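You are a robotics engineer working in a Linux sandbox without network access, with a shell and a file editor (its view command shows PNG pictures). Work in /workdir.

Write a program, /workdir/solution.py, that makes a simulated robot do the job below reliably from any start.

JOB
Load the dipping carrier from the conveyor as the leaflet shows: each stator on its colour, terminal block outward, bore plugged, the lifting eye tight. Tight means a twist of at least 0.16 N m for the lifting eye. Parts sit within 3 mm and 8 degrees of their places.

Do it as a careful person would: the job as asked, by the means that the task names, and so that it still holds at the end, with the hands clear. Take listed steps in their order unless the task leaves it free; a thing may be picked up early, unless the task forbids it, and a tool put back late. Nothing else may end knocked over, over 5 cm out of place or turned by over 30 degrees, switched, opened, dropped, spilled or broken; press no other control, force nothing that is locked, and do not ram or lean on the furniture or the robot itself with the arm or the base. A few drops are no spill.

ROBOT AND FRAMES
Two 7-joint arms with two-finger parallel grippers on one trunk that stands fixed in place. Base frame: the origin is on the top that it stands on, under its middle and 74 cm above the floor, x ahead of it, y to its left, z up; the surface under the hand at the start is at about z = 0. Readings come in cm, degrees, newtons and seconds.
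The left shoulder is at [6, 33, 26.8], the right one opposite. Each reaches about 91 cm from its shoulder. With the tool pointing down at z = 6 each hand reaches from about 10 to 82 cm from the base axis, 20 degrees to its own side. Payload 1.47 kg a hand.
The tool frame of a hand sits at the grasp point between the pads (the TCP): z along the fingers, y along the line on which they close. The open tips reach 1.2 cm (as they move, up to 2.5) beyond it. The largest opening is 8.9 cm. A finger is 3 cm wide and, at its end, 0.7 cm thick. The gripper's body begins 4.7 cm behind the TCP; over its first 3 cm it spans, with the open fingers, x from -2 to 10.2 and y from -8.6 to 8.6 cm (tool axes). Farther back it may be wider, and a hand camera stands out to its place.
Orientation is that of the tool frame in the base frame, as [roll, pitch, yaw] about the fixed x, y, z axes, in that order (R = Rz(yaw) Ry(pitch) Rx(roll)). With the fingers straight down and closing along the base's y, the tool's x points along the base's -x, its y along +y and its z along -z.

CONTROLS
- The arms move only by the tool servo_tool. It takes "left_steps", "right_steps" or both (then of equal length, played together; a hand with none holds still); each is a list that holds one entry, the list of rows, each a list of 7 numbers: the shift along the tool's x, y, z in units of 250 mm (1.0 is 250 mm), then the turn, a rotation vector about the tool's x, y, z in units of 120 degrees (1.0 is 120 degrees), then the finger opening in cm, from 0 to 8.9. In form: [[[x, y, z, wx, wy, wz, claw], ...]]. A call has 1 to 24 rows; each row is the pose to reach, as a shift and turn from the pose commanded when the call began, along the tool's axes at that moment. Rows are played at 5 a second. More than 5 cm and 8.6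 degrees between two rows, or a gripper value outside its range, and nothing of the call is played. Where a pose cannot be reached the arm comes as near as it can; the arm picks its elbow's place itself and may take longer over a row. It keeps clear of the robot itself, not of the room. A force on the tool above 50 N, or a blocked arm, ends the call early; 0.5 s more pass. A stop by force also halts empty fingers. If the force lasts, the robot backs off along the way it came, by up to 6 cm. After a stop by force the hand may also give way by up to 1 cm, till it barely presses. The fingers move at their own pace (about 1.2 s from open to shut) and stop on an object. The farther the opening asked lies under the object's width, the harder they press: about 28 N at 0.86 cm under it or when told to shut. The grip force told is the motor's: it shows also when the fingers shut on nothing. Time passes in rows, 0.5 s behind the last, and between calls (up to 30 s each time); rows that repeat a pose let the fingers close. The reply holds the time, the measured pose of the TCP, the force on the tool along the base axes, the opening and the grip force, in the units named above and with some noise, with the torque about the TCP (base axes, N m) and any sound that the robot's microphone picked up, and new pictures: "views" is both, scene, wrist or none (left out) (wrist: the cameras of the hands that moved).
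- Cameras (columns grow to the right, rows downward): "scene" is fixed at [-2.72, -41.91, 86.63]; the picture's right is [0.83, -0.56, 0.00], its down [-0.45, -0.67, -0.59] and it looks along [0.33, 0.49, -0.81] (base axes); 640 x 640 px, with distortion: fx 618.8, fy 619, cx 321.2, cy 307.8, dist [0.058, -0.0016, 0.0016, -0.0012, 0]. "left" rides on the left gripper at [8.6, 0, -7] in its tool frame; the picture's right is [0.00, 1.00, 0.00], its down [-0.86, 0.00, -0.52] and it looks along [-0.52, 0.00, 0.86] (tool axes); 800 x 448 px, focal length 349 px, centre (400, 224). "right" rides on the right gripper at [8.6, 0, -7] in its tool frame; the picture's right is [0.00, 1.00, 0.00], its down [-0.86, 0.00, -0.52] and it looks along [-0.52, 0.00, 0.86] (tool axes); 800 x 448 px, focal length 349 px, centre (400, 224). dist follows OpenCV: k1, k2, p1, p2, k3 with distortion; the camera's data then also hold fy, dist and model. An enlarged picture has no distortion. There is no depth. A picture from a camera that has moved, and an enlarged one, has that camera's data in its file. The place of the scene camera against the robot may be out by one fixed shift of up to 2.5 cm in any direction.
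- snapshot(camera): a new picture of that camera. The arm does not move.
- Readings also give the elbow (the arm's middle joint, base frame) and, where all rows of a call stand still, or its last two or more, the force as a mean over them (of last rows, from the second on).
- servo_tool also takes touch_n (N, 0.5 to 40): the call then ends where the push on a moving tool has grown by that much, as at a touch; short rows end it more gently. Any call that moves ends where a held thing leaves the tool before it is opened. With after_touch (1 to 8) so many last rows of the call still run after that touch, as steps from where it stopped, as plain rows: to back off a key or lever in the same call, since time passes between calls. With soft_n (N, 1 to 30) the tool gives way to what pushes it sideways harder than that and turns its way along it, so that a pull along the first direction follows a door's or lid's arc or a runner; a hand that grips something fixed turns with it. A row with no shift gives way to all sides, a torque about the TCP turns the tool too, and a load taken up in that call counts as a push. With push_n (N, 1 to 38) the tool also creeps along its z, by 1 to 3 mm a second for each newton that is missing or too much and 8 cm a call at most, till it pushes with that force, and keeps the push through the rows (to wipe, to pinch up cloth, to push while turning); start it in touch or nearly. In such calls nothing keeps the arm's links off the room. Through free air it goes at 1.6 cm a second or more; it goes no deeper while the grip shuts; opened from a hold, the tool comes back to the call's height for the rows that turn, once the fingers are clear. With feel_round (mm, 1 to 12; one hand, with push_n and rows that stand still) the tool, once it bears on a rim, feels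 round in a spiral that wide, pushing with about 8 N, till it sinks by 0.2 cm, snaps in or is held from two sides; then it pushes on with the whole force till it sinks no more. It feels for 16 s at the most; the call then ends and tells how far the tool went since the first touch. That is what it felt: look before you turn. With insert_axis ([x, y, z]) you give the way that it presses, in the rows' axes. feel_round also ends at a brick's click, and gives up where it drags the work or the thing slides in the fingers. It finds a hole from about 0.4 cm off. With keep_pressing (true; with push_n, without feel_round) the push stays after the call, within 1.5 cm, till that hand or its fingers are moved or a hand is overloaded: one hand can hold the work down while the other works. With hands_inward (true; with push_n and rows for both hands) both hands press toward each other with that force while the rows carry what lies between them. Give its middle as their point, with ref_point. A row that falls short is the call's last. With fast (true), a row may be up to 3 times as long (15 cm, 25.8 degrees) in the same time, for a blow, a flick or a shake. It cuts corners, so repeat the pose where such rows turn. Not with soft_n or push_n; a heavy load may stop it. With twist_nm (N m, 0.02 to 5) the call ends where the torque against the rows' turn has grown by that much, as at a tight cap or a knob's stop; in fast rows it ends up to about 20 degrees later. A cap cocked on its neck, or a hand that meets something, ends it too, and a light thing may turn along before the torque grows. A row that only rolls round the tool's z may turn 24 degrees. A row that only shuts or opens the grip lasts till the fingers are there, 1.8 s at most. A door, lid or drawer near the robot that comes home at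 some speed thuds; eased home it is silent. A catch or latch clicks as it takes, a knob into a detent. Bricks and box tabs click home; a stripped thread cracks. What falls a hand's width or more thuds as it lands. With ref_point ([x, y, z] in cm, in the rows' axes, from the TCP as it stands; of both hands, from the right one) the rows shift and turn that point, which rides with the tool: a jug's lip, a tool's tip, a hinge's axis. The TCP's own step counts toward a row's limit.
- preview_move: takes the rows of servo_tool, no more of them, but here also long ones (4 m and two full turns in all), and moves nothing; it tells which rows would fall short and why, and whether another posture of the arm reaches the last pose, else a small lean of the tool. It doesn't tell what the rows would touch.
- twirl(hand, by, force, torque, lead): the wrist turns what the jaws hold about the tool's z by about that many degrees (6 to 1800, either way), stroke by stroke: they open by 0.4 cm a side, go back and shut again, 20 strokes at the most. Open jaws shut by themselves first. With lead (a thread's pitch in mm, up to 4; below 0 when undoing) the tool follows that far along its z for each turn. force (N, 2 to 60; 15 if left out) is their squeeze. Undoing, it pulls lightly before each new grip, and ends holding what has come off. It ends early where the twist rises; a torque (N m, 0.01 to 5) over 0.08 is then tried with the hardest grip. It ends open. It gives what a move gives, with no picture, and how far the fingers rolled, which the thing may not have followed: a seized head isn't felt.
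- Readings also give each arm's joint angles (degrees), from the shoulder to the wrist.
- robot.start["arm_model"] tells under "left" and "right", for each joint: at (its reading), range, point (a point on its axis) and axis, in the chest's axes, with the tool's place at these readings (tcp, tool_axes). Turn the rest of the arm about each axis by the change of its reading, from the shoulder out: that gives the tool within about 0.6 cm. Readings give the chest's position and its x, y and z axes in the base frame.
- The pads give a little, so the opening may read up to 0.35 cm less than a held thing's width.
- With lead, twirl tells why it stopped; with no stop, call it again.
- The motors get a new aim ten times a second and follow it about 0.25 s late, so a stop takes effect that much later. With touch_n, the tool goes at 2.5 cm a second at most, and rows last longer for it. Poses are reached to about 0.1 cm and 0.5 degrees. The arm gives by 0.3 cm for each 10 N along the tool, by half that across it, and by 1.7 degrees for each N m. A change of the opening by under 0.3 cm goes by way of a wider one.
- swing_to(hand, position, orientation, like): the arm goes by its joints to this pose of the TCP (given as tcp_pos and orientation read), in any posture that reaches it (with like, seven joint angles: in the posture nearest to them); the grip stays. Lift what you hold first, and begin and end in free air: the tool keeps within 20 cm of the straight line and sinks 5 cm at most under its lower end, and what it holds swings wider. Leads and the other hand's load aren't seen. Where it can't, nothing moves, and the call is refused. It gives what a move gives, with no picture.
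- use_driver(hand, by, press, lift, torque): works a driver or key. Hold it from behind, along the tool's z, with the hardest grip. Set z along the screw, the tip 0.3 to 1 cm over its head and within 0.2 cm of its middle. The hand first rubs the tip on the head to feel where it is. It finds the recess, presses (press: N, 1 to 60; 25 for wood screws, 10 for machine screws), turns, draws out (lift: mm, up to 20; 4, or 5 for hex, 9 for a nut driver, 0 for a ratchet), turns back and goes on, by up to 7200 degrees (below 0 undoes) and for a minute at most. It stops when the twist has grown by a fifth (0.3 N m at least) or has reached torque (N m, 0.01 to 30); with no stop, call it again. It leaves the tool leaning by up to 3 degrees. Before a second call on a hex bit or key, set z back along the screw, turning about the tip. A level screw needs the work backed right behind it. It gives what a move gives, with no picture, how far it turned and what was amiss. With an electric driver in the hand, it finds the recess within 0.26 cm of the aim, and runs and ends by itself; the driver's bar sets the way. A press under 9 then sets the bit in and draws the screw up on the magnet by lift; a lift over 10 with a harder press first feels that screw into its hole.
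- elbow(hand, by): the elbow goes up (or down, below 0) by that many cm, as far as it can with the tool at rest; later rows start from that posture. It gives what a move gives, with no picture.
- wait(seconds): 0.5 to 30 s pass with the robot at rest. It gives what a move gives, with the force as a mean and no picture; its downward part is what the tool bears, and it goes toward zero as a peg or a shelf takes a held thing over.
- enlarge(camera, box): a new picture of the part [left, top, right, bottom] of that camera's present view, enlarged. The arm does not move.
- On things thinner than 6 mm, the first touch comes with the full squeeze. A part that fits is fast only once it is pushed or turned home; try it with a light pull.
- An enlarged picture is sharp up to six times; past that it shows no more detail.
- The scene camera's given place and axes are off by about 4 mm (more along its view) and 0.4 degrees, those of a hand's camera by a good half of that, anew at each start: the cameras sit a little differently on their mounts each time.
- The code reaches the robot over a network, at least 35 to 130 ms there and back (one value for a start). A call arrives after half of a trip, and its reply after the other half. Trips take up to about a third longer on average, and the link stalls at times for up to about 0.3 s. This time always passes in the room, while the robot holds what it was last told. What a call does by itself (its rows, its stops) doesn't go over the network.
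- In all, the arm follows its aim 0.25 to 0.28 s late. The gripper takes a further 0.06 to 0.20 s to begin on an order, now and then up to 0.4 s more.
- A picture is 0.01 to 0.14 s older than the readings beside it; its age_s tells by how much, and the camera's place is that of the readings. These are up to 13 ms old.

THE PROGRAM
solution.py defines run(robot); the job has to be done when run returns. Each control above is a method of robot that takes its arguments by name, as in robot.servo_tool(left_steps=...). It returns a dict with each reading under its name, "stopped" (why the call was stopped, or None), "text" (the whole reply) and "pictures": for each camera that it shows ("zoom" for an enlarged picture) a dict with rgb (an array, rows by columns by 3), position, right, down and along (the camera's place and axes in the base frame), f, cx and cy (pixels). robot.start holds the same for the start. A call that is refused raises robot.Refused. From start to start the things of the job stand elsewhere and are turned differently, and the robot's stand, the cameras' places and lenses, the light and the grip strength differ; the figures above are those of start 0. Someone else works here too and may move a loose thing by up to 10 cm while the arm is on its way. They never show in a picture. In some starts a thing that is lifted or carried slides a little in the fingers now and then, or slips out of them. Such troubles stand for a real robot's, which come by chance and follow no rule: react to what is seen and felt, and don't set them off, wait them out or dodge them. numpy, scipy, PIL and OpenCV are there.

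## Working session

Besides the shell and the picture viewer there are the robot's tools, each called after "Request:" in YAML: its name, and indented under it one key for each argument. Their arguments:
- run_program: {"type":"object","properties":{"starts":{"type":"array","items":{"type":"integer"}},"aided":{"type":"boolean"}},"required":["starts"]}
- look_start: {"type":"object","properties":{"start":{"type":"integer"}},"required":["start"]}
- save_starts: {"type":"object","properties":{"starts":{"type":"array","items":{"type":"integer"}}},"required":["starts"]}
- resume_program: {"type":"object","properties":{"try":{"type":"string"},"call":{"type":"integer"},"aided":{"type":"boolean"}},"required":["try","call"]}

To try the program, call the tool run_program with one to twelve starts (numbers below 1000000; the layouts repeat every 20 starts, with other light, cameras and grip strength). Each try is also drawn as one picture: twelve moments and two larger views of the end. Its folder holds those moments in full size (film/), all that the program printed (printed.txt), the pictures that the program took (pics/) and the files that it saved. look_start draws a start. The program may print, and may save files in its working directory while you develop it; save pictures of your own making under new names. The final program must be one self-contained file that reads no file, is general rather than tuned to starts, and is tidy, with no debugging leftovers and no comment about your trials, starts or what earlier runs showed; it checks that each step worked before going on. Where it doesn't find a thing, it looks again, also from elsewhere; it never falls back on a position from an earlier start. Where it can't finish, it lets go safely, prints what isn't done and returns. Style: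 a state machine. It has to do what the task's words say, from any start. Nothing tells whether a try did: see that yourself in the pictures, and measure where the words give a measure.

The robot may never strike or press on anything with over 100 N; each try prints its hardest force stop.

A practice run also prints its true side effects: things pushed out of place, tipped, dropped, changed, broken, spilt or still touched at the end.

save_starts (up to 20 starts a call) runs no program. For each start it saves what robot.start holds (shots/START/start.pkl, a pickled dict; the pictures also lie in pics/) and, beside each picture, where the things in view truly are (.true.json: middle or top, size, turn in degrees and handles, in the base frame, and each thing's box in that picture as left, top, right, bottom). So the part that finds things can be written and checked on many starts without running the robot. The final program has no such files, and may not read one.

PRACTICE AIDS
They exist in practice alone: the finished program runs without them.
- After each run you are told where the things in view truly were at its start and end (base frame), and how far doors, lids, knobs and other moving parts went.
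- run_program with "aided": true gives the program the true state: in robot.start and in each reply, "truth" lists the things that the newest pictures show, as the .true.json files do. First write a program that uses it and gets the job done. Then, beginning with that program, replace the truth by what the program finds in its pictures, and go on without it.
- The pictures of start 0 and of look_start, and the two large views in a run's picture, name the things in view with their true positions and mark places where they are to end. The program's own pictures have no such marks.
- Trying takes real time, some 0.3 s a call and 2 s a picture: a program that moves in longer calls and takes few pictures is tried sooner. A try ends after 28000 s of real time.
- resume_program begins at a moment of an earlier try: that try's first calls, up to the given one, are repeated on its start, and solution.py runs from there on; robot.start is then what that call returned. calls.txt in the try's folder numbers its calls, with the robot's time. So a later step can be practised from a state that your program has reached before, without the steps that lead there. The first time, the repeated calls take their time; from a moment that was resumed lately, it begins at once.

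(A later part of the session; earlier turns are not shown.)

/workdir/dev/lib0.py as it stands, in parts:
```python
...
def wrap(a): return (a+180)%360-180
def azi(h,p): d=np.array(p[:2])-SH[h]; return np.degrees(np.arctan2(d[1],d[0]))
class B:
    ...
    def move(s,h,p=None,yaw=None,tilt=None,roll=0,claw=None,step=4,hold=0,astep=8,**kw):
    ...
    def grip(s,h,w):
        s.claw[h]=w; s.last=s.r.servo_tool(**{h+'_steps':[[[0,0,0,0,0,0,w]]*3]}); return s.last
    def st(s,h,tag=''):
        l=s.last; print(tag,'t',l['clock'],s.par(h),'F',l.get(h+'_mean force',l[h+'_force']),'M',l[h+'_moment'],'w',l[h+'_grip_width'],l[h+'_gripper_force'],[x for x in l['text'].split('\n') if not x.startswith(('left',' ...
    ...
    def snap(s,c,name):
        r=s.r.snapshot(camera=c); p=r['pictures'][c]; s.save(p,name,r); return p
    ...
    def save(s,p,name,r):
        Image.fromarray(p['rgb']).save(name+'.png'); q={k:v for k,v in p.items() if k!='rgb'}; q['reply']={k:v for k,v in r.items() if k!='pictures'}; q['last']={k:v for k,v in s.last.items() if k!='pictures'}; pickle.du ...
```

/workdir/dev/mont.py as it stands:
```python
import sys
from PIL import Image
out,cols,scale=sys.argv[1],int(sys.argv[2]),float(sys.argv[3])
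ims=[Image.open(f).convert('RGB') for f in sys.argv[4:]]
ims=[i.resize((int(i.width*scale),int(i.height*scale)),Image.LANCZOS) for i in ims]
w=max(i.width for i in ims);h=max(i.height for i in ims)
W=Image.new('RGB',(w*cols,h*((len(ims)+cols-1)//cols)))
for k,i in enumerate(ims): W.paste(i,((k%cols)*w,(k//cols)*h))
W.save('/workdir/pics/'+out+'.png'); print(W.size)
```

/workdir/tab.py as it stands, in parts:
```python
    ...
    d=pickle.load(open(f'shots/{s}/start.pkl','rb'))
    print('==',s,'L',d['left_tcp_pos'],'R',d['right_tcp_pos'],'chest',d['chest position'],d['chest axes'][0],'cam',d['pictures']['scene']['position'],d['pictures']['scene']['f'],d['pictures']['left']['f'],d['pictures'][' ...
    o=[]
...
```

View /workdir/pics/a.png

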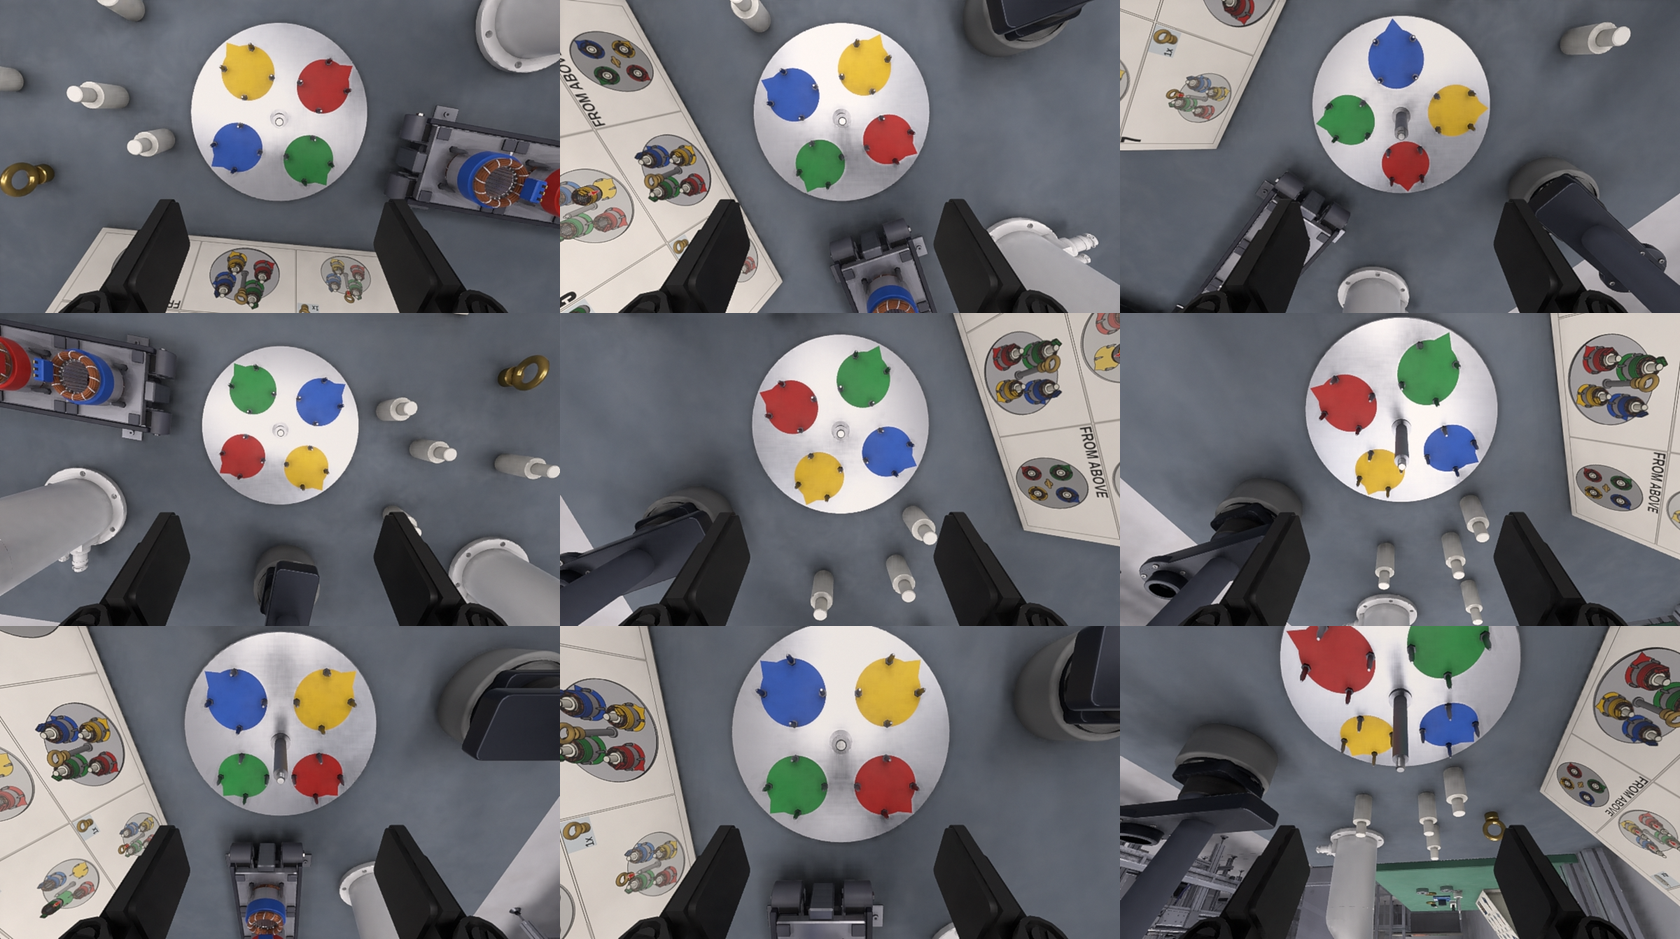

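View /workdir/pics/b.png

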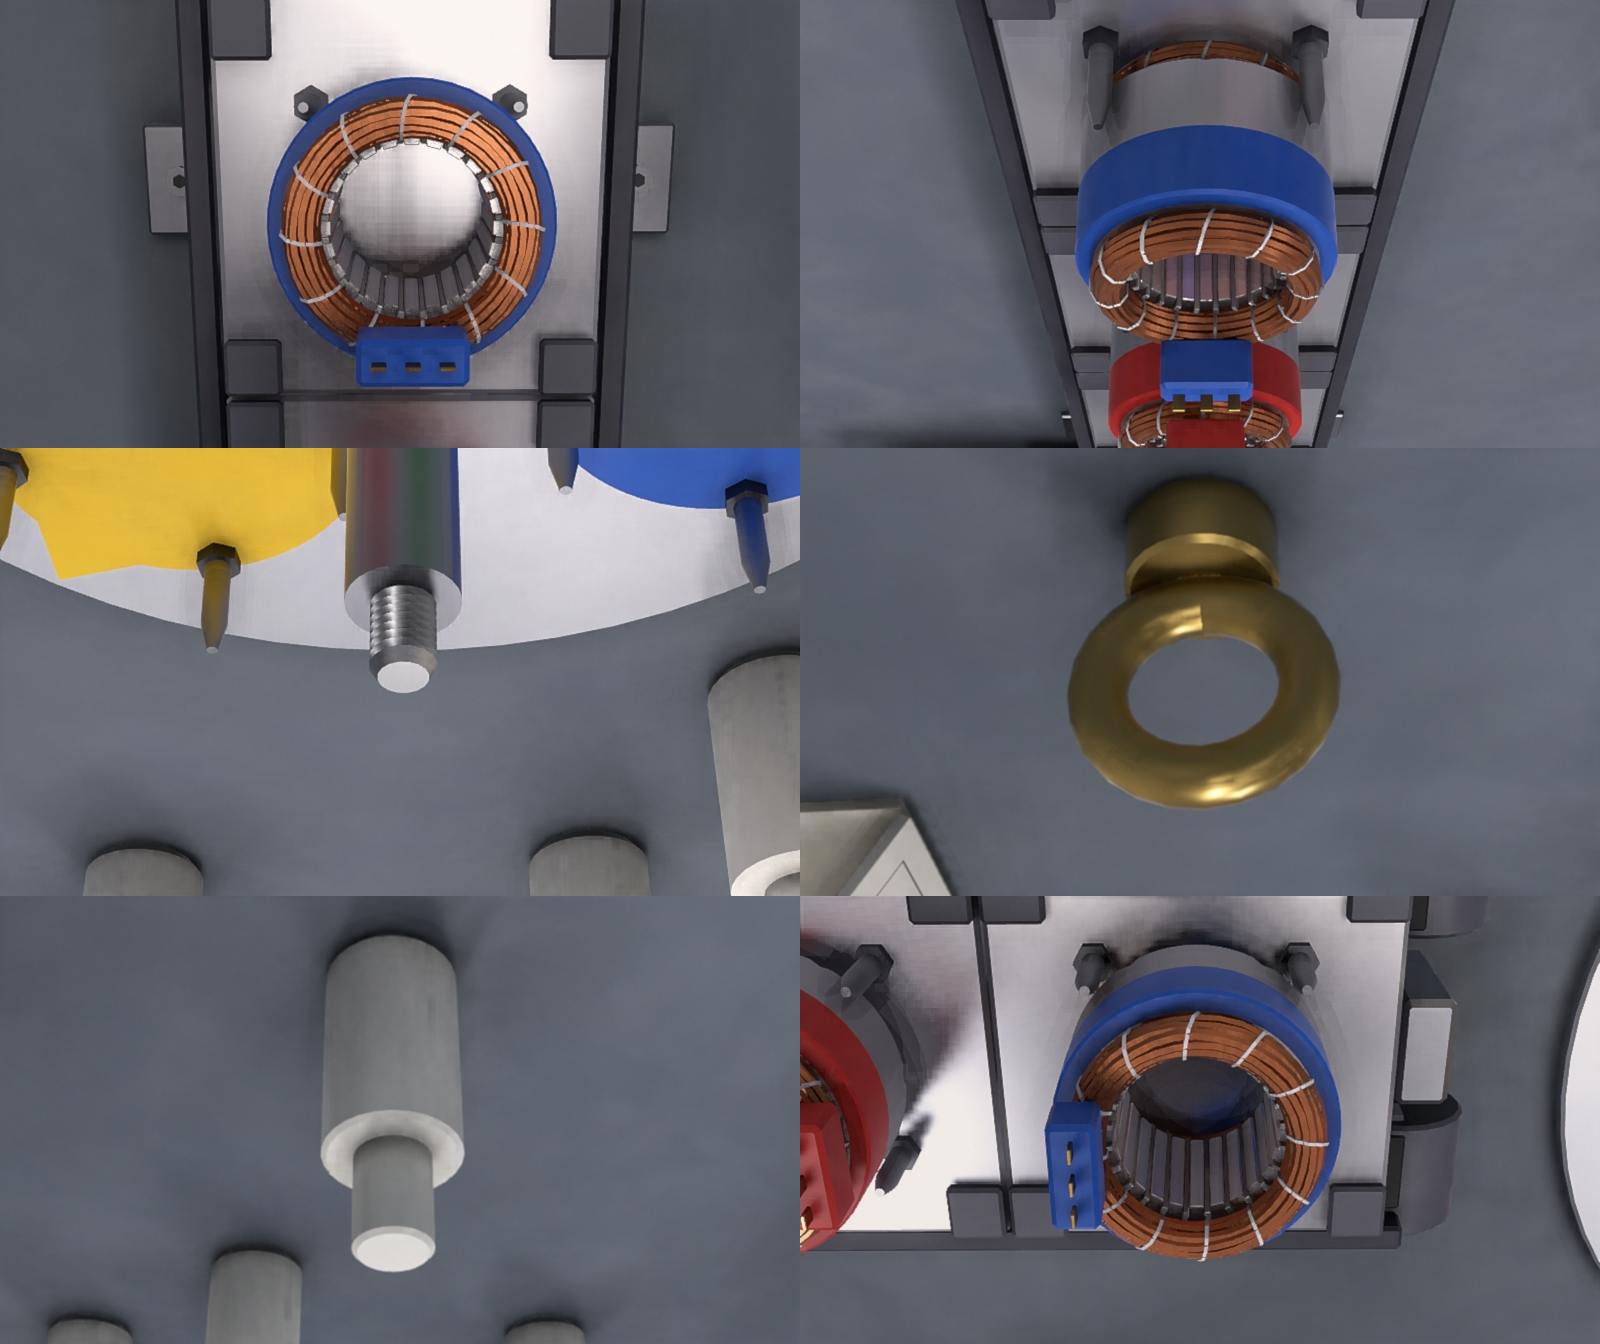

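View /workdir/pics/c.png

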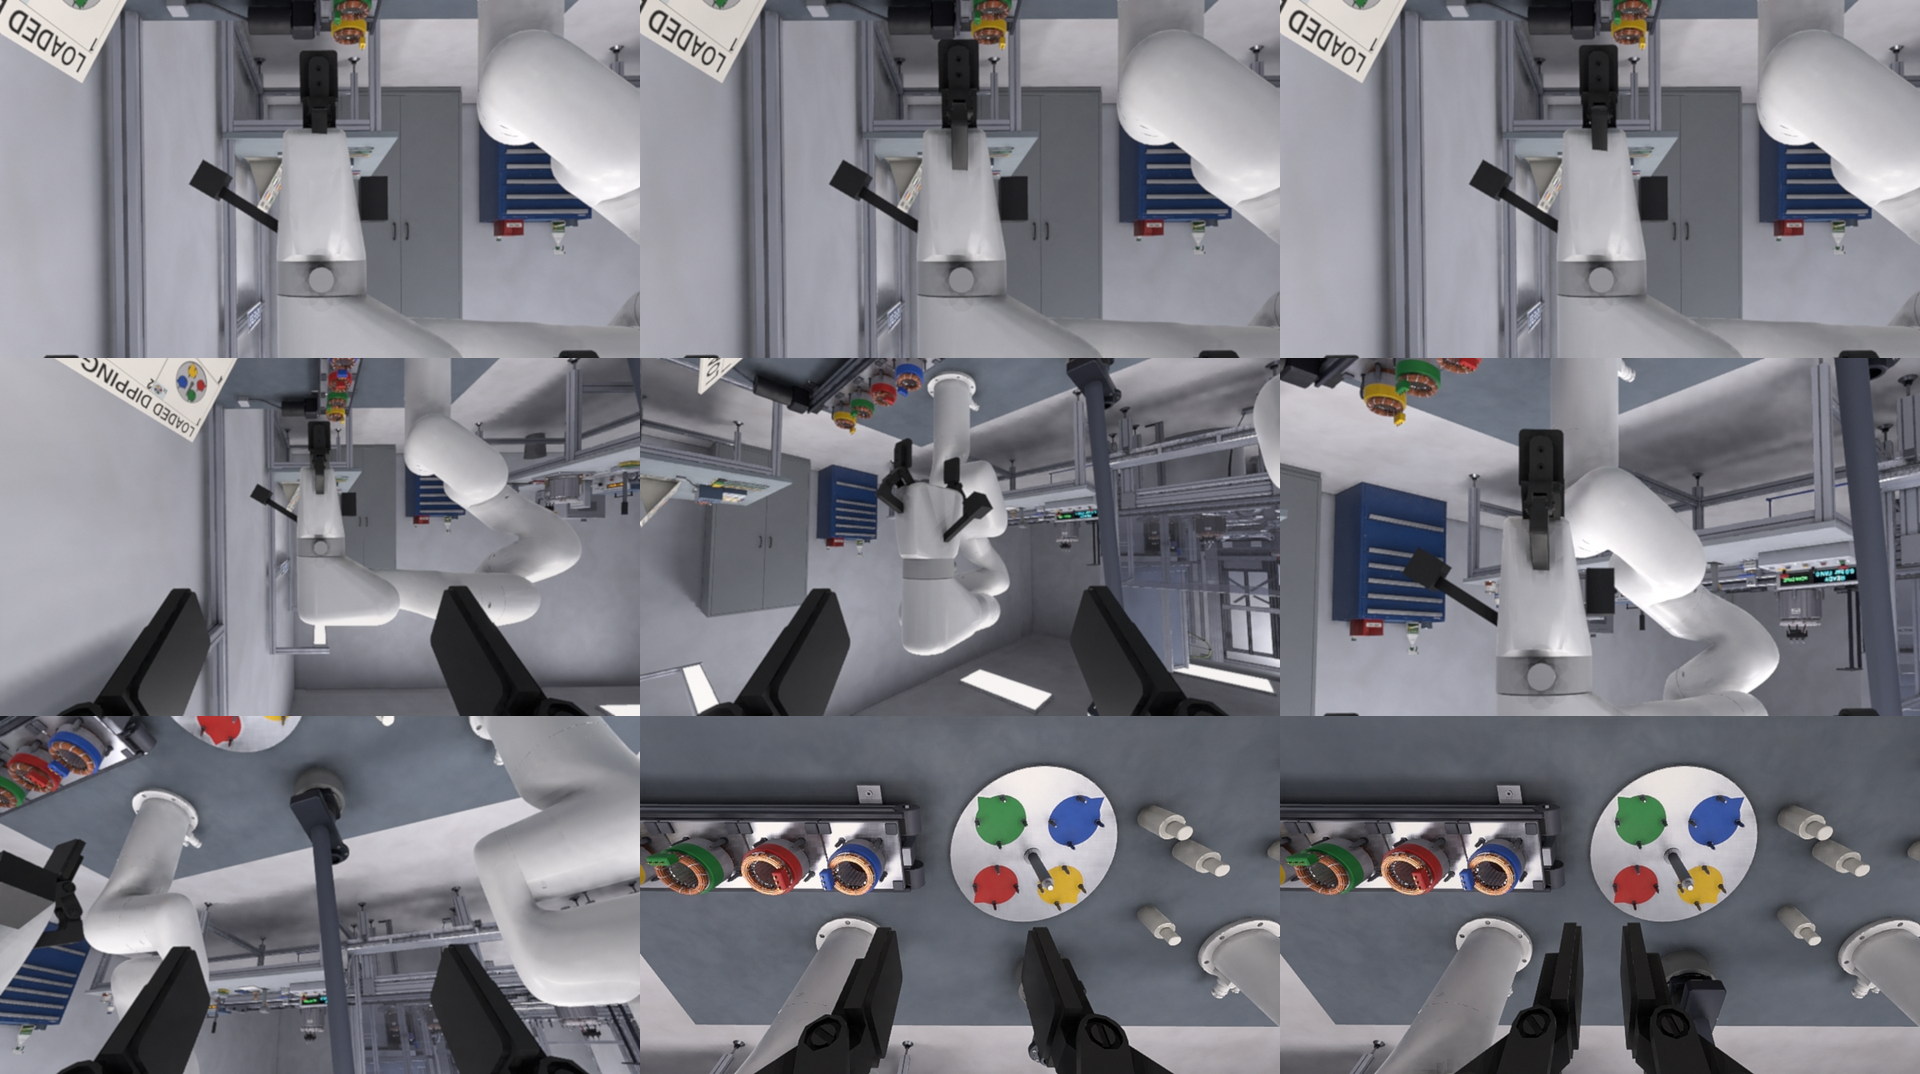

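```bash
cd /workdir; cat > dev/v0.py <<'E'
import numpy as np, cv2, pickle, glob
from scipy.spatial.transform import Rotation as Rot
from scipy.optimize import least_squares
from scipy.ndimage import map_coordinates
from PIL import Image
np.set_printoptions(precision=3,suppress=True,linewidth=160)
def load(n):
    p=pickle.load(open(n+'.pkl','rb')); p['rgb']=np.array(Image.open(n+'.png').convert('RGB')); return p
class Cam:
    def __init__(s,p,d=np.zeros(6)):
        R=np.array([p['right'],p['down'],p['along']]).T
        u,_,v=np.linalg.svd(R); R=u@v
        s.o=np.array(p['position'])+R@d[:3]; s.R=R@Rot.from_rotvec(d[3:6],degrees=True).as_matrix(); s.f=p['f']; s.c=np.array([p['cx'],p['cy']])-0.5; s.rgb=p['rgb']
    def proj(s,P):
        q=(np.asarray(P)-s.o)@s.R; return q[...,:2]/q[...,2:]*s.f+s.c
    def ray(s,uv):
        q=(np.asarray(uv,float)-s.c)/s.f; return np.concatenate([q,np.ones(q.shape[:-1]+(1,))],-1)@s.R.T
    def plane(s,uv,z):
        r=s.ray(uv); return s.o+r*((z-s.o[2])/r[...,2:])
def circ(c,r,z,n=90):
    a=np.linspace(0,2*np.pi,n,endpoint=False); return np.stack([c[0]+r*np.cos(a),c[1]+r*np.sin(a),z+0*a],-1)
def samp(im,uv):
    return cv2.remap(im.astype(np.float32),uv[...,0].astype(np.float32),uv[...,1].astype(np.float32),cv2.INTER_CUBIC,borderMode=cv2.BORDER_REPLICATE)
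def edges(cam,P,w=4):
    uv=cam.proj(P); t=np.roll(uv,-1,0)-np.roll(uv,1,0); n=np.stack([t[:,1],-t[:,0]],-1); n/=np.linalg.norm(n,axis=1)[:,None]
    s=np.arange(-w-1,w+1.01,.25); pr=samp(cam.rgb,uv[:,None]+n[:,None]*s[None,:,None])
    g=np.linalg.norm(pr[:,8:]-pr[:,:-8],axis=-1); k=g.argmax(1).clip(1,g.shape[1]-2); i=np.arange(len(k))
    a,b,c=g[i,k-1],g[i,k],g[i,k+1]; off=s[4:-4][k]+.25*np.clip(.5*(a-c)/(a-2*b+c-1e-9),-1,1)
    ok=(b>40)&(uv>5).all(1)&(uv[:,0]<795)&(uv[:,1]<443)
    return (uv+n*off[:,None])[ok]
E
cat > dev/cal0.py <<'E'
from v0 import *
D='../runs/004_start1/'
P=[load(D+f'c{i}') for i in range(8)]+[load(D+'f1.7')]
for p in P:
    r=p['last']; R=Rot.from_euler('xyz',r['left_orientation'],degrees=True).as_matrix(); c=Cam(p)
    print(R.T@(c.o-r['left_tcp_pos']),Rot.from_matrix(R.T@c.R).as_euler('zyx',degrees=True),r['left_joint angles'])
print(p['reply'].keys())
A=np.radians([45,135,225,315])
x=np.array([0,0,0,0,0,0,23,5,.6,0,6.8,3.4,11.5])
def seat(x,k): a=A[k]+np.radians(x[9]); return x[6:8]+x[10]*np.array([np.cos(a),np.sin(a)])
for w in(8,4,2,2):
    E=[]
    for p in P:
        c=Cam(p,x[:6]); E.append([edges(c,circ(seat(x,k),x[11],x[8]),w) for k in range(4)]+[edges(c,circ(x[6:8],x[12],x[8]),w)])
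    def res(x,idx=range(len(P))):
        o=[]
        for i in idx:
            c=Cam(P[i],x[:6])
            for k in range(4): o.append(np.linalg.norm(c.plane(E[i][k],x[8])[:,:2]-seat(x,k),axis=1)-x[11])
            o.append(np.linalg.norm(c.plane(E[i][4],x[8])[:,:2]-x[6:8],axis=1)-x[12])
        return np.concatenate(o)
    s=least_squares(res,x,loss='cauchy',f_scale=.01*w); x=s.x; print(x,np.median(abs(s.fun)))
for i in range(len(P)):
    def r1(y): z=x.copy(); z[6:10]+=y; return res(z,[i])
    s=least_squares(r1,np.zeros(4),loss='cauchy',f_scale=.02); print(i,s.x,np.median(abs(s.fun)))
E
cd dev; python3 cal0.py
```

```text
[ 8.606  0.024 -6.988] [ 90.055 -31.108   0.082] [45.5, -14.7, -3.5, 130.7, 15.1, 77.1, -132.8]
[ 8.596  0.07  -7.013] [ 89.995 -31.076  -0.024] [34.6, -41.0, 3.7, 153.6, 24.6, 63.3, -82.8]
[ 8.529  0.046 -7.013] [ 90.098 -31.072   0.02 ] [20.2, -45.9, 33.3, 149.6, 26.7, 63.3, -13.9]
[ 8.512 -0.019 -7.012] [ 90.042 -31.189  -0.058] [6.2, -66.1, 51.0, 140.8, 30.9, 78.9, 46.9]
[ 8.527 -0.081 -7.027] [ 90.027 -31.203  -0.024] [-23.1, -62.0, 69.3, 122.5, 35.9, 93.4, 98.1]
[ 8.537 -0.073 -6.99 ] [ 90.023 -31.167   0.057] [-14.6, -59.5, 53.1, 143.7, 44.1, 84.2, 83.9]
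[ 8.578  0.04  -7.005] [ 89.993 -31.103  -0.024] [15.3, -30.0, 40.8, 139.8, 20.9, 65.4, -47.0]
[ 8.591  0.04  -7.015] [ 89.985 -31.045  -0.007] [26.1, -49.4, 19.6, 167.3, 38.4, 53.0, -71.1]
[ 8.517  0.012 -7.026] [ 89.993 -31.179  -0.074] [-16.0, -48.2, 36.3, 135.2, 26.1, 86.8, 9.1]
dict_keys(['stopped', 'text', 'taken', 'truth'])
[-0.045  0.067  0.208 -0.01  -0.051 -0.065 22.931  4.976  0.681  0.117  6.808  3.328 11.413] 0.013987091090088555
[-0.039  0.068  0.19  -0.013 -0.06  -0.074 22.931  4.976  0.68   0.126  6.806  3.327 11.419] 0.012213715404391312
[-0.038  0.069  0.187 -0.012 -0.062 -0.074 22.931  4.976  0.68   0.125  6.805  3.325 11.42 ] 0.01150374985390723
[-0.038  0.069  0.186 -0.013 -0.062 -0.073 22.931  4.976  0.68   0.124  6.805  3.326 11.421] 0.011488224632744348
0 [-0.003  0.017  0.011 -0.012] 0.008492133389774503
1 [-0.007 -0.002  0.009 -0.   ] 0.009434809416361878
2 [ 0.004  0.001 -0.023  0.009] 0.00984719722202243
3 [-0.006  0.004  0.007  0.015] 0.011096183759442102
4 [-0.009 -0.005  0.014  0.002] 0.008767052353809035
5 [ 0.007 -0.001  0.013 -0.021] 0.009251278708516164
6 [ 0.006  0.007 -0.026 -0.006] 0.00951841678368126
7 [ 0.01  -0.006 -0.005  0.018] 0.008798320801225668
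8 [-0.001  0.     0.001 -0.007] 0.013330911658034683
```

```bash
cd /workdir/dev; python3 - <<'E'
import re
s=open('v0.py').read()
s=s.replace("""        R=np.array([p['right'],p['down'],p['along']]).T
        u,_,v=np.linalg.svd(R); R=u@v
        s.o=np.array(p['position'])+R@d[:3];""","""        r=p['last']; h=min(('left','right'),key=lambda h:np.linalg.norm(p['position']-r[h+'_tcp_pos']))
        T=Rot.from_euler('xyz',r[h+'_orientation'],degrees=True).as_matrix(); R=T@Rot.from_euler('zyx',[90,-31.13,0],degrees=True).as_matrix(); s.T=T; s.p=np.array(r[h+'_tcp_pos'])
        s.o=r[h+'_tcp_pos']+T@[8.56,0,-7]+R@d[:3];""")
open('v0.py','w').write(s)
E
python3 cal0.py | tail -10
cat > meas.py <<'E'
from v0 import *
D='../runs/004_start1/'
p=load(D+'c0'); print(p['reply']['taken'],p['reply']['text'])
E
python3 meas.py
```

```text
[-0.142 -0.008  0.084 -0.178  0.104 -0.087 23.003  5.011  0.687  0.199  6.821  3.334 11.45 ] 0.015008990698474056
0 [-0.013  0.001  0.009 -0.018] 0.00767874212672659
1 [ 0.029 -0.006 -0.01  -0.037] 0.00924078942407891
2 [-0.027  0.002 -0.017  0.079] 0.00970057578137462
3 [-0.011 -0.001  0.001  0.049] 0.011047758638154326
4 [-0.001  0.016 -0.001  0.01 ] 0.00870534363951414
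5 [ 0.032 -0.014  0.028 -0.011] 0.009878146206551142
6 [ 0.001 -0.006 -0.006 -0.016] 0.009064513686741549
7 [ 0.005  0.011 -0.007 -0.027] 0.008277586900301337
8 [-0.002 -0.004 -0.012  0.014] 0.013212564728060983
 taken
```

```bash
cd /workdir/dev; cat > meas.py <<'E'
from v0 import *
D='../runs/004_start1/'
for h,ns in (('left',[f'c{i}' for i in range(8)]+['f1.7','s0','s1','s2','s3','p0']),('right',['e0','g0','h0','m0'])):
    P=[load(D+n) for n in ns]
    def res(x):
        o=[]
        for p in P:
            r=p['last']; T=Rot.from_euler('xyz',r[h+'_orientation'],degrees=True); G=Rot.from_matrix(np.array([p['right'],p['down'],p['along']]).T)
            B=Rot.from_rotvec(x[3:6],degrees=True)
            o.append([*(B.apply(r[h+'_tcp_pos']+T.apply(x[6:9]))+x[:3]-p['position']),*(.3*(G*(B*T*Rot.from_euler('zyx',x[9:],degrees=True)).inv()).as_rotvec(degrees=True))])
        return np.ravel(o)
    s=least_squares(res,[0,0,0,0,0,0,8.56,0,-7,90,-31.1,0]); print(s.x); print(s.fun.reshape(-1,6))
E
python3 meas.py
```

```text
[ -0.071  -0.008   0.017  -0.03    0.011  -0.045   8.564  -0.006  -7.007  89.981 -31.131  -0.014]
[[-0.011 -0.03   0.014 -0.015 -0.     0.002]
 [ 0.02  -0.009 -0.006 -0.005  0.006  0.008]
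 [-0.002 -0.007  0.012 -0.006 -0.013 -0.017]
 [-0.008 -0.012  0.023 -0.009  0.011 -0.009]
 [ 0.024  0.004  0.003 -0.013 -0.001 -0.001]
 [ 0.018 -0.012  0.021  0.004  0.014  0.003]
 [-0.024  0.003  0.018  0.     0.001  0.011]
 [-0.016  0.01  -0.006 -0.017 -0.005  0.013]
 [-0.005 -0.    -0.016 -0.011  0.011  0.01 ]
 [ 0.006  0.011 -0.013  0.011  0.002  0.004]
 [ 0.019 -0.    -0.003 -0.005  0.006 -0.005]
 [-0.019  0.023 -0.021 -0.005 -0.007 -0.009]
 [ 0.003  0.015 -0.014  0.003 -0.008 -0.005]
 [-0.004  0.002 -0.009 -0.005  0.004 -0.001]]
[ -0.059  -0.108  -0.115  -0.058   0.008   0.002   8.514  -0.008  -7.074  90.014 -31.141   0.029]
[[-0.013 -0.001 -0.017  0.004  0.008  0.011]
 [ 0.007  0.002  0.017  0.003  0.007  0.   ]
 [ 0.01   0.001 -0.004 -0.014 -0.002 -0.007]
 [-0.003 -0.002  0.005  0.01   0.002 -0.007]]
```

```bash
cd /workdir/dev; cat > meas.py <<'E'
from v0 import *
D='../runs/004_start1/'
d=np.array([-0.142,-0.008,0.084,-0.178,0.104,-0.087])
def cyl(c,uv,C,r,far=False):
    v=c.ray(uv); o=c.o[:2]-C; a=v[:2]@v[:2]; b=o@v[:2]; q=b*b-a*(o@o-r*r); t=(-b+(1 if far else -1)*np.sqrt(q))/a; return (c.o+t*v)[2]
def fitc(c,pts,C,z):
    def res(x): return np.linalg.norm(c.plane(pts,x[1])[:,:2]-C-x[2]*c.R[:2,0],axis=1)-x[0]
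    s=least_squares(res,[1,z,0]); return s.x,abs(s.fun).max()
c=Cam(load(D+'s1z'),d); S=np.array([25,26.5])
print('core bottom',cyl(c,[407,58],S,2.65),'band bottom',cyl(c,[407,125],S,2.7),'band top',cyl(c,[407,190],S,2.7),cyl(c,[407,196],S,2.65))
print('table?',cyl(c,[407,40],S,2.35))
c0=Cam(load(D+'s0z'),d); c2=Cam(load(D+'s2z'),d)
def tri(*a):
    A=np.zeros((3,3));b=np.zeros(3)
    for c,uv in a:
        v=c.ray(uv);v/=np.linalg.norm(v);M=np.eye(3)-np.outer(v,v);A+=M;b+=M@c.o
    return np.linalg.solve(A,b)
print('pin tips',tri((c0,[303,107]),(c,[299,126])),tri((c0,[519,106]),(c,[515,124])))
print('tab',tri((c0,[413,370]),(c,[407,411])))
print('block top inner',tri((c0,[413,341]),(c,[407,387])),'block bottom inner',tri((c0,[413,326]),(c,[407,340])),'outer top',tri((c0,[413,385]),(c,[407,402])))
print(c0.plane([[356,360],[470,360]],12))
print('band',c0.plane([[268,220],[556,220],[412,77]],10.4))
print('bore',c0.plane([[331,228],[494,228],[412,147],[412,305]],10.4),c0.plane([[320,228],[503,228],[412,139],[412,318]],10.8),c0.plane([[283,228],[542,228],[412,97]],10.8))
print('winding',c.plane([[291,285],[522,285],[407,340],[407,254]],11.15))
p=Cam(load(D+'p0z'),d);C=np.array([23,5.01])
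print('stud top',fitc(p,[[377,229],[430,229],[403,213],[403,245]],C,9.9),'stud rim',fitc(p,[[369,215],[438,215],[403,197]],C,9.7),'post',fitc(p,[[344,153],[462,153],[403,117]],C,8.9))
e=Cam(load(D+'e0z'));E=np.array([35.9,-25.6])
print('collar',fitc(e,[[326,128],[479,128],[402,86]],E,1.5),'bottom',cyl(e,[402,29],E,1.3))
n=np.array([np.sin(np.radians(6)),-np.cos(np.radians(6)),0])
for uv in [[268,245],[540,235],[327,247],[480,237],[403,243]]:
    v=e.ray(uv); print(e.o+v*((np.array([*E,0])-e.o)@n)/(v@n))
g=Cam(load(D+'g0z'));G=np.array([24.1,-29.4])
print('plug shoulder',fitc(g,[[321,258],[465,256],[393,213]],G,5),'knob',fitc(g,[[351,353],[435,351],[393,330]],G,7),fitc(g,[[356,356],[431,354],[393,335],[393,376]],G,7),'bottom',cyl(g,[392,39],G,1.45))
for w in('5.4','1.7','0'):
    f=Cam(load(D+'f'+w),d); m=(f.rgb.max(-1)<45); m[:245]=0; 
    Image.fromarray(f.rgb[240:448,250:550]).resize((900,624),Image.BICUBIC).point(lambda v:min(255,v*3)).save(f'../pics/f{w}.png')
f=Cam(load(D+'c0'),d);Image.fromarray(f.rgb[240:448,150:450]).resize((900,624),Image.BICUBIC).point(lambda v:min(255,v*3)).save(f'../pics/f8.png')
E
python3 meas.py; cd ../pics; python3 ../dev/mont.py a 2 0.6667 f8.png f5.4.png f1.7.png f0.png
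```

```text
core bottom 7.207240449558816 band bottom 8.869008206498075 band top 10.350879765562935 10.449960295457915
table? 6.489542837916757
pin tips [27.136 24.358  8.467] [22.853 24.337  8.436]
tab [24.983 28.619 12.787]
block top inner [24.983 28.197 12.404] block bottom inner [24.974 28.178 11.284] outer top [24.978 28.99  12.413]
[[25.99  28.642 12.   ]
 [23.952 28.64  12.   ]]
band [[27.673 26.351 10.4  ]
 [22.289 26.347 10.4  ]
 [24.991 23.779 10.4  ]]
bore [[26.497 26.499 10.4  ]
 [23.445 26.497 10.4  ]
 [24.986 25.015 10.4  ]
 [24.975 27.964 10.4  ]] [[26.675 26.446 10.8  ]
 [23.313 26.444 10.8  ]
 [24.991 24.85  10.8  ]
 [24.978 28.132 10.8  ]] [[27.355 26.447 10.8  ]
 [22.596 26.443 10.8  ]
 [24.993 24.12  10.8  ]]
winding [[27.338 25.97  11.15 ]
 [22.684 25.977 11.15 ]
 [24.98  28.447 11.15 ]
 [25.012 24.769 11.15 ]]
stud top (array([ 0.307,  9.856, -0.012]), np.float64(0.0013196962776248489)) stud rim (array([ 0.404,  9.7  , -0.012]), np.float64(9.492406860545088e-15)) post (array([ 0.701,  8.765, -0.017]), np.float64(6.106226635438361e-15))
collar (array([ 1.346,  1.054, -0.098]), np.float64(1.0792597926467806e-09)) bottom -0.27761331168404624
[ 38.236 -25.354   3.085]
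[ 33.754 -25.826   3.222]
[ 37.244 -25.459   3.201]
[ 34.725 -25.723   3.188]
[ 35.986 -25.591   3.214]
plug shoulder (array([ 1.494,  4.734, -0.046]), np.float64(6.639133687258436e-14)) knob (array([ 0.831,  7.023, -0.043]), np.float64(7.327471962526033e-15)) (array([ 0.762,  7.107, -0.031]), np.float64(0.022506046008983094)) bottom -0.049761181171469104
(1200, 832)
```

View /workdir/pics/a.png

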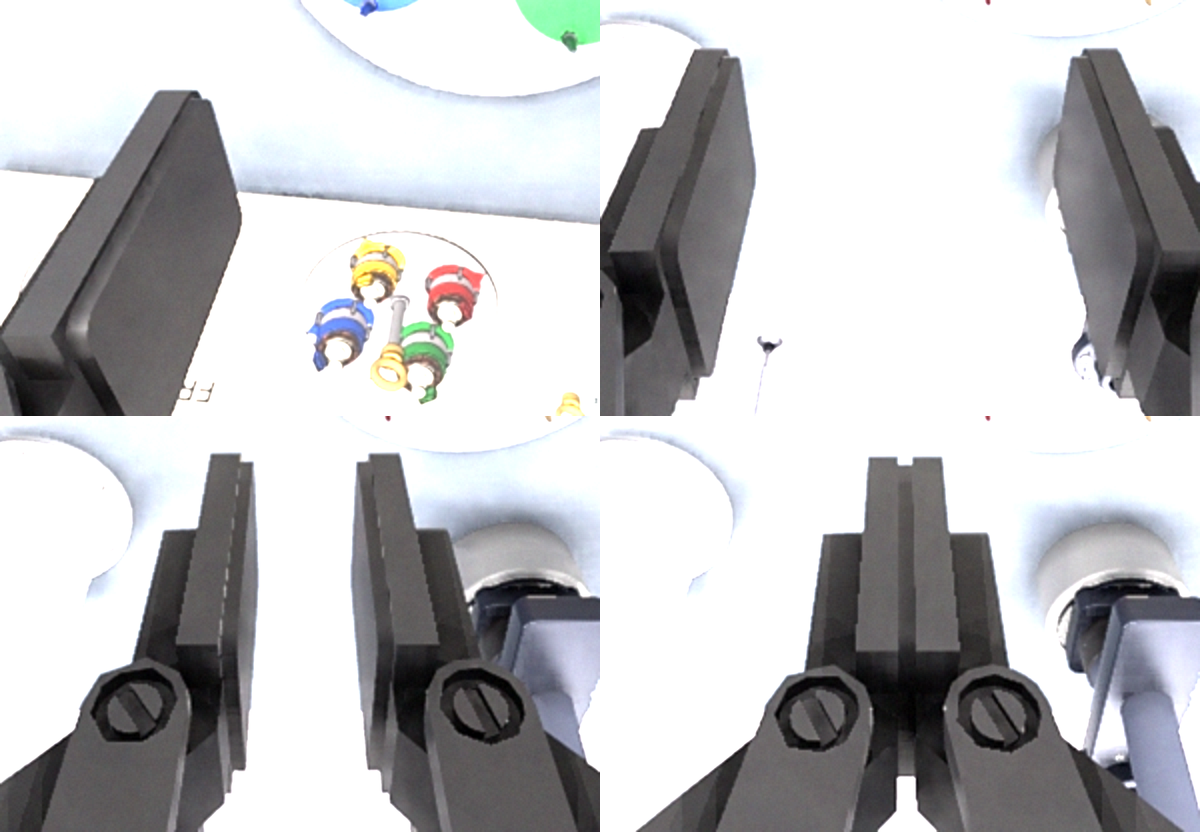

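```bash
cd /workdir; cat >> dev/lib0.py <<'E'
    def tr(s,c='scene'):
        s.truth=s.r.snapshot(camera=c)['truth']; return s.truth
    def find(s,n): return [t for t in s.truth if n in t['name']]
    def fine(s,h,p,yaw,tilt=0,**kw):
        s.move(h,p,yaw,tilt,hold=2,**kw); s.move(h,p,yaw,tilt,hold=2)
E
cp dev/lib0.py solution.py; cat >> solution.py <<'E'
SEAT={'blue':-45,'red':135,'green':45,'yellow':-135}
def run(robot):
    b=B(robot); L='left'; R='right'; b.truth=robot.start['truth']; T0=b.truth
    C=np.array(b.find('carrier')[0]['centre'][:2])
    b.move(R,[30,-45,32],90)
    b.move(L,[35,19,30])
    for col,a in SEAT.items():
        t=[t for t in T0 if col in t['name']][0]; P=np.array(t['centre'][:2]); Q=C+6.8*np.array([np.cos(np.radians(a)),np.sin(np.radians(a))])
        ph=min((0,180),key=lambda f:max(abs(wrap(t['yaw']+f-azi(L,P))),abs(wrap(a+f-azi(L,Q)))))
        y=t['yaw']+ph
        b.fine(L,[*P,17],y,claw=7.2); b.snap(L,col+'_pre')
        b.move(L,[*P,10.3],y,step=1.5,hold=2); b.st(L,'at')
        b.grip(L,4.0); b.st(L,'grip'); b.snap(L,col+'_grip')
        b.move(L,[*P,19],y,step=1.5,hold=3); b.st(L,'up')
        b.move(L,[*Q,19],a+ph,hold=2)
        b.fine(L,[*Q,8],a+ph); b.st(L,'over'); b.snap(L,col+'_over'); print(b.find(col))
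        b.move(L,[*Q,4.3],a+ph,step=.3,touch_n=8); b.st(L,'down')
        b.grip(L,7); b.st(L,'open')
        b.move(L,[*Q,19],a+ph,hold=2); b.snap(L,col+'_done'); print(b.find(col))
    b.move(L,[30,45,30],0)
    for (col,a),t in zip(SEAT.items(),[t for t in T0 if 'plug' in t['name']]):
        P=np.array(t['centre'][:2]); Q=C+6.8*np.array([np.cos(np.radians(a)),np.sin(np.radians(a))])
        y=min((a,a+180),key=lambda f:abs(wrap(f-azi(R,Q))))
        y0=azi(R,P)
        b.move(R,[*P,20],y0,claw=4); b.fine(R,[*P,12],y0); b.snap(R,col+'_ppre')
        b.move(R,[*P,7.95],y0,step=1.5,hold=2); b.grip(R,0.5); b.st(R,'grip'); b.snap(R,col+'_pgrip')
        b.move(R,[*P,20],y0,step=2,hold=3); b.st(R,'up')
        b.move(R,[*Q,20],y); b.fine(R,[*Q,15.6],y); b.snap(R,col+'_pover')
        b.move(R,[*Q,8.3],y,step=.4,touch_n=6); b.st(R,'down')
        b.grip(R,2.6); b.move(R,[*Q,20],y,hold=2); b.snap(R,col+'_pdone'); print([(t['centre'],t['tilt']) for t in b.find('plug')])
    t=[t for t in T0 if 'eye' in t['name']][0]; P=np.array(t['centre'][:2]); y0=min((t['yaw'],t['yaw']+180),key=lambda f:abs(wrap(f-azi(R,P))))
    b.move(R,[*P,20],y0,claw=4); b.fine(R,[*P,10],y0); b.snap(R,'e_pre')
    b.move(R,[*P,4.3],y0,step=1.5,hold=2); b.grip(R,0); b.st(R,'grip'); b.snap(R,'e_grip')
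    b.move(R,[*P,20],y0,step=2,hold=3); b.st(R,'up')
    y=azi(R,C)+90
    b.move(R,[*C,20],y); b.fine(R,[*C,15.2],y); b.snap(R,'e_over'); print(b.find('eye'))
    b.move(R,[*C,13],y,step=.2,touch_n=5); b.st(R,'down'); b.snap(R,'e_on'); print(b.find('eye'))
E
```

```text
(no output)
```

Request:
run_program:
  starts: [1]
  aided: true

```text
start 1: the program ran to its end; ended at 237 s after 142 calls; force stops 0; side effects: none; picture: runs/005_start1/film.png
truly, at the start (base frame, cm): blue-banded stator middle [25.0, 26.5, 9.4], turned 90.0 degrees; red-banded stator middle [25.0, 35.4, 9.4], turned -90.0 degrees; green-banded stator middle [25.0, 44.2, 9.4], turned 0.0 degrees; yellow-banded stator middle [25.0, 53.1, 9.4], turned -180.0 degrees; masking plug middle [23.9, -16.0, 3.6], turned 150.0 degrees; masking plug middle [28.4, -9.7, 3.6], turned -179.0 degrees; masking plug middle [24.1, -29.4, 3.6], turned -5.0 degrees; masking plug middle [13.1, -14.7, 3.6], turned 53.0 degrees; lifting eye middle [35.9, -25.6, 2.8], turned -174.0 degrees; leaflet middle [50.7, 4.5, 13.3], turned -86.0 degrees; small pallet middle [25.0, 26.5, 6.8], turned -90.0 degrees; small pallet middle [25.0, 35.4, 6.8], turned -90.0 degrees; dipping carrier middle [23.0, 5.0, 5.0], turned -90.0 degrees; small pallet middle [25.0, 44.2, 6.8], turned -90.0 degrees; small pallet middle [25.0, 53.1, 6.8], turned -90.0 degrees
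truly, at the end (base frame, cm): blue-banded stator middle [28.4, 13.4, 3.8], turned -50.0 degrees; red-banded stator middle [18.1, 9.9, 3.8], turned 135.0 degrees; green-banded stator middle [25.9, 7.8, 4.7], turned -30.0 degrees; yellow-banded stator middle [18.3, 0.2, 3.8], turned -135.0 degrees; masking plug middle [27.6, 0.3, 4.3], turned -119.0 degrees; masking plug middle [18.1, 10.0, 4.3], turned -95.0 degrees; masking plug middle [33.1, 13.8, 1.4], turned 13.0 degrees; masking plug middle [18.3, 0.3, 4.3], turned 31.0 degrees; lifting eye middle [36.6, 12.4, 1.0], turned 7.0 degrees; dipping carrier middle [23.0, 5.0, 5.0], turned -90.0 degrees; small pallet middle [25.0, 26.5, 6.8], turned -90.0 degrees; small pallet middle [24.9, 44.2, 6.8], turned -90.0 degrees; small pallet middle [25.0, 53.1, 6.8], turned -90.0 degrees; small pallet middle [24.8, 35.4, 6.8], turned -90.0 degrees; leaflet middle [50.8, 4.5, 13.3], turned -86.0 degrees
11, -0.05] M [-0.01, -0.04, -0.02] w 1.59 25.9 []
up t 178.5 [ 24.12 -29.32  19.93  11.3    0.     0.2 ] F [-0.12, -0.17, -0.72] M [0.01, -0.01, 0.0] w 1.59 25.1 []
STOP stopped in row 4 (right hand): the force on the tool changed by as much as was asked; the commanded pose now lies on the row's line, as far along as the tool got
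short right [np.float64(27.808326112068524), np.float64(9.808326112068523), 8.3] [27.73  9.78 15.2  44.7   0.2  -0.  ] [75.0, 7.1, -12.2, 121.8, 1.9, 51.1, 17.0]
down t 186.9 [27.73  9.78 15.2  44.7   0.2  -0.  ] F [0.2, -1.1, 0.4] M [-0.01, 0.03, -0.01] w 1.59 25.3 ["stopped in row 4 (right hand): the force on the tool changed by as much as was asked; the commanded pose now lies on the row's line, as far along as the tool got"]
[([27.6, 0.3, 4.3], 0), ([18.1, 10.0, 4.3], 0), ([33.1, 13.4, 1.4], 90), ([13.1, -14.7, 3.6], 0)]
grip t 199.1 [ 13.01  -14.73    7.87   68.701  -0.2    -0.3  ] F [-0.12, -0.06, -0.07] M [0.01, 0.02, 0.03] w 1.59 25.8 []
up t 202.0 [ 13.12 -14.72  19.99  68.6   -0.1    0.3 ] F [-0.18, 0.05, -0.77] M [0.01, 0.03, -0.01] w 1.59 25.3 []
STOP stopped in row 19 (right hand): the force on the tool changed by as much as was asked; the commanded pose now lies on the row's line, as far along as the tool got
down t 210.9 [18.25  0.18  8.68 45.    0.1   0.1 ] F [-0.4, -0.3, 0.0] M [0.01, -0.01, 0.0] w 1.56 25.5 ["stopped in row 19 (right hand): the force on the tool changed by as much as was asked; the commanded pose now lies on the row's line, as far along as the tool got"]
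[([27.6, 0.3, 4.3], 0), ([18.1, 10.0, 4.3], 0), ([33.1, 13.4, 1.4], 90), ([18.3, 0.3, 4.3], 0)]
grip t 223.5 [ 35.84 -25.77   4.27   6.2    0.2   -0.1 ] F [-0.12, 0.11, 0.07] M [-0.03, 0.0, -0.01] w 0.91 28.5 []
up t 226.6 [ 36.08 -25.57  19.98   6.2   -0.2    0.  ] F [-0.28, -0.17, -1.06] M [-0.01, 0.01, 0.0] w 0.91 28.1 []
STOP stopped in row 12 (right hand): the held thing left the tool; the commanded pose is now the measured one
short right [np.float64(23.0), np.float64(5.0), 20] [28.86  -8.74  20.1   87.701 -0.3   -0.2  ] [73.8, -27.7, -24.8, 145.4, -13.3, 60.8, -29.5]
[{'name': 'lifting eye', 'centre': [36.6, 12.4, 1.0], 'size': [4.3, 2.6, 5.5], 'yaw': 7.0, 'tilt': 102, 'foot_top_z': [-0.9, 2.9]}]
down t 236.8 [ 22.89   5.01  12.9  155.9   -0.2    0.1 ] F [0.4, -0.5, 0.5] M [-0.02, -0.01, -0.04] w 0.01 22.0 []
[{'name': 'lifting eye', 'centre': [36.6, 12.4, 1.0], 'size': [4.3, 2.6, 5.5], 'yaw': 7.0, 'tilt': 102, 'foot_top_z': [-0.9, 2.9]}]
```

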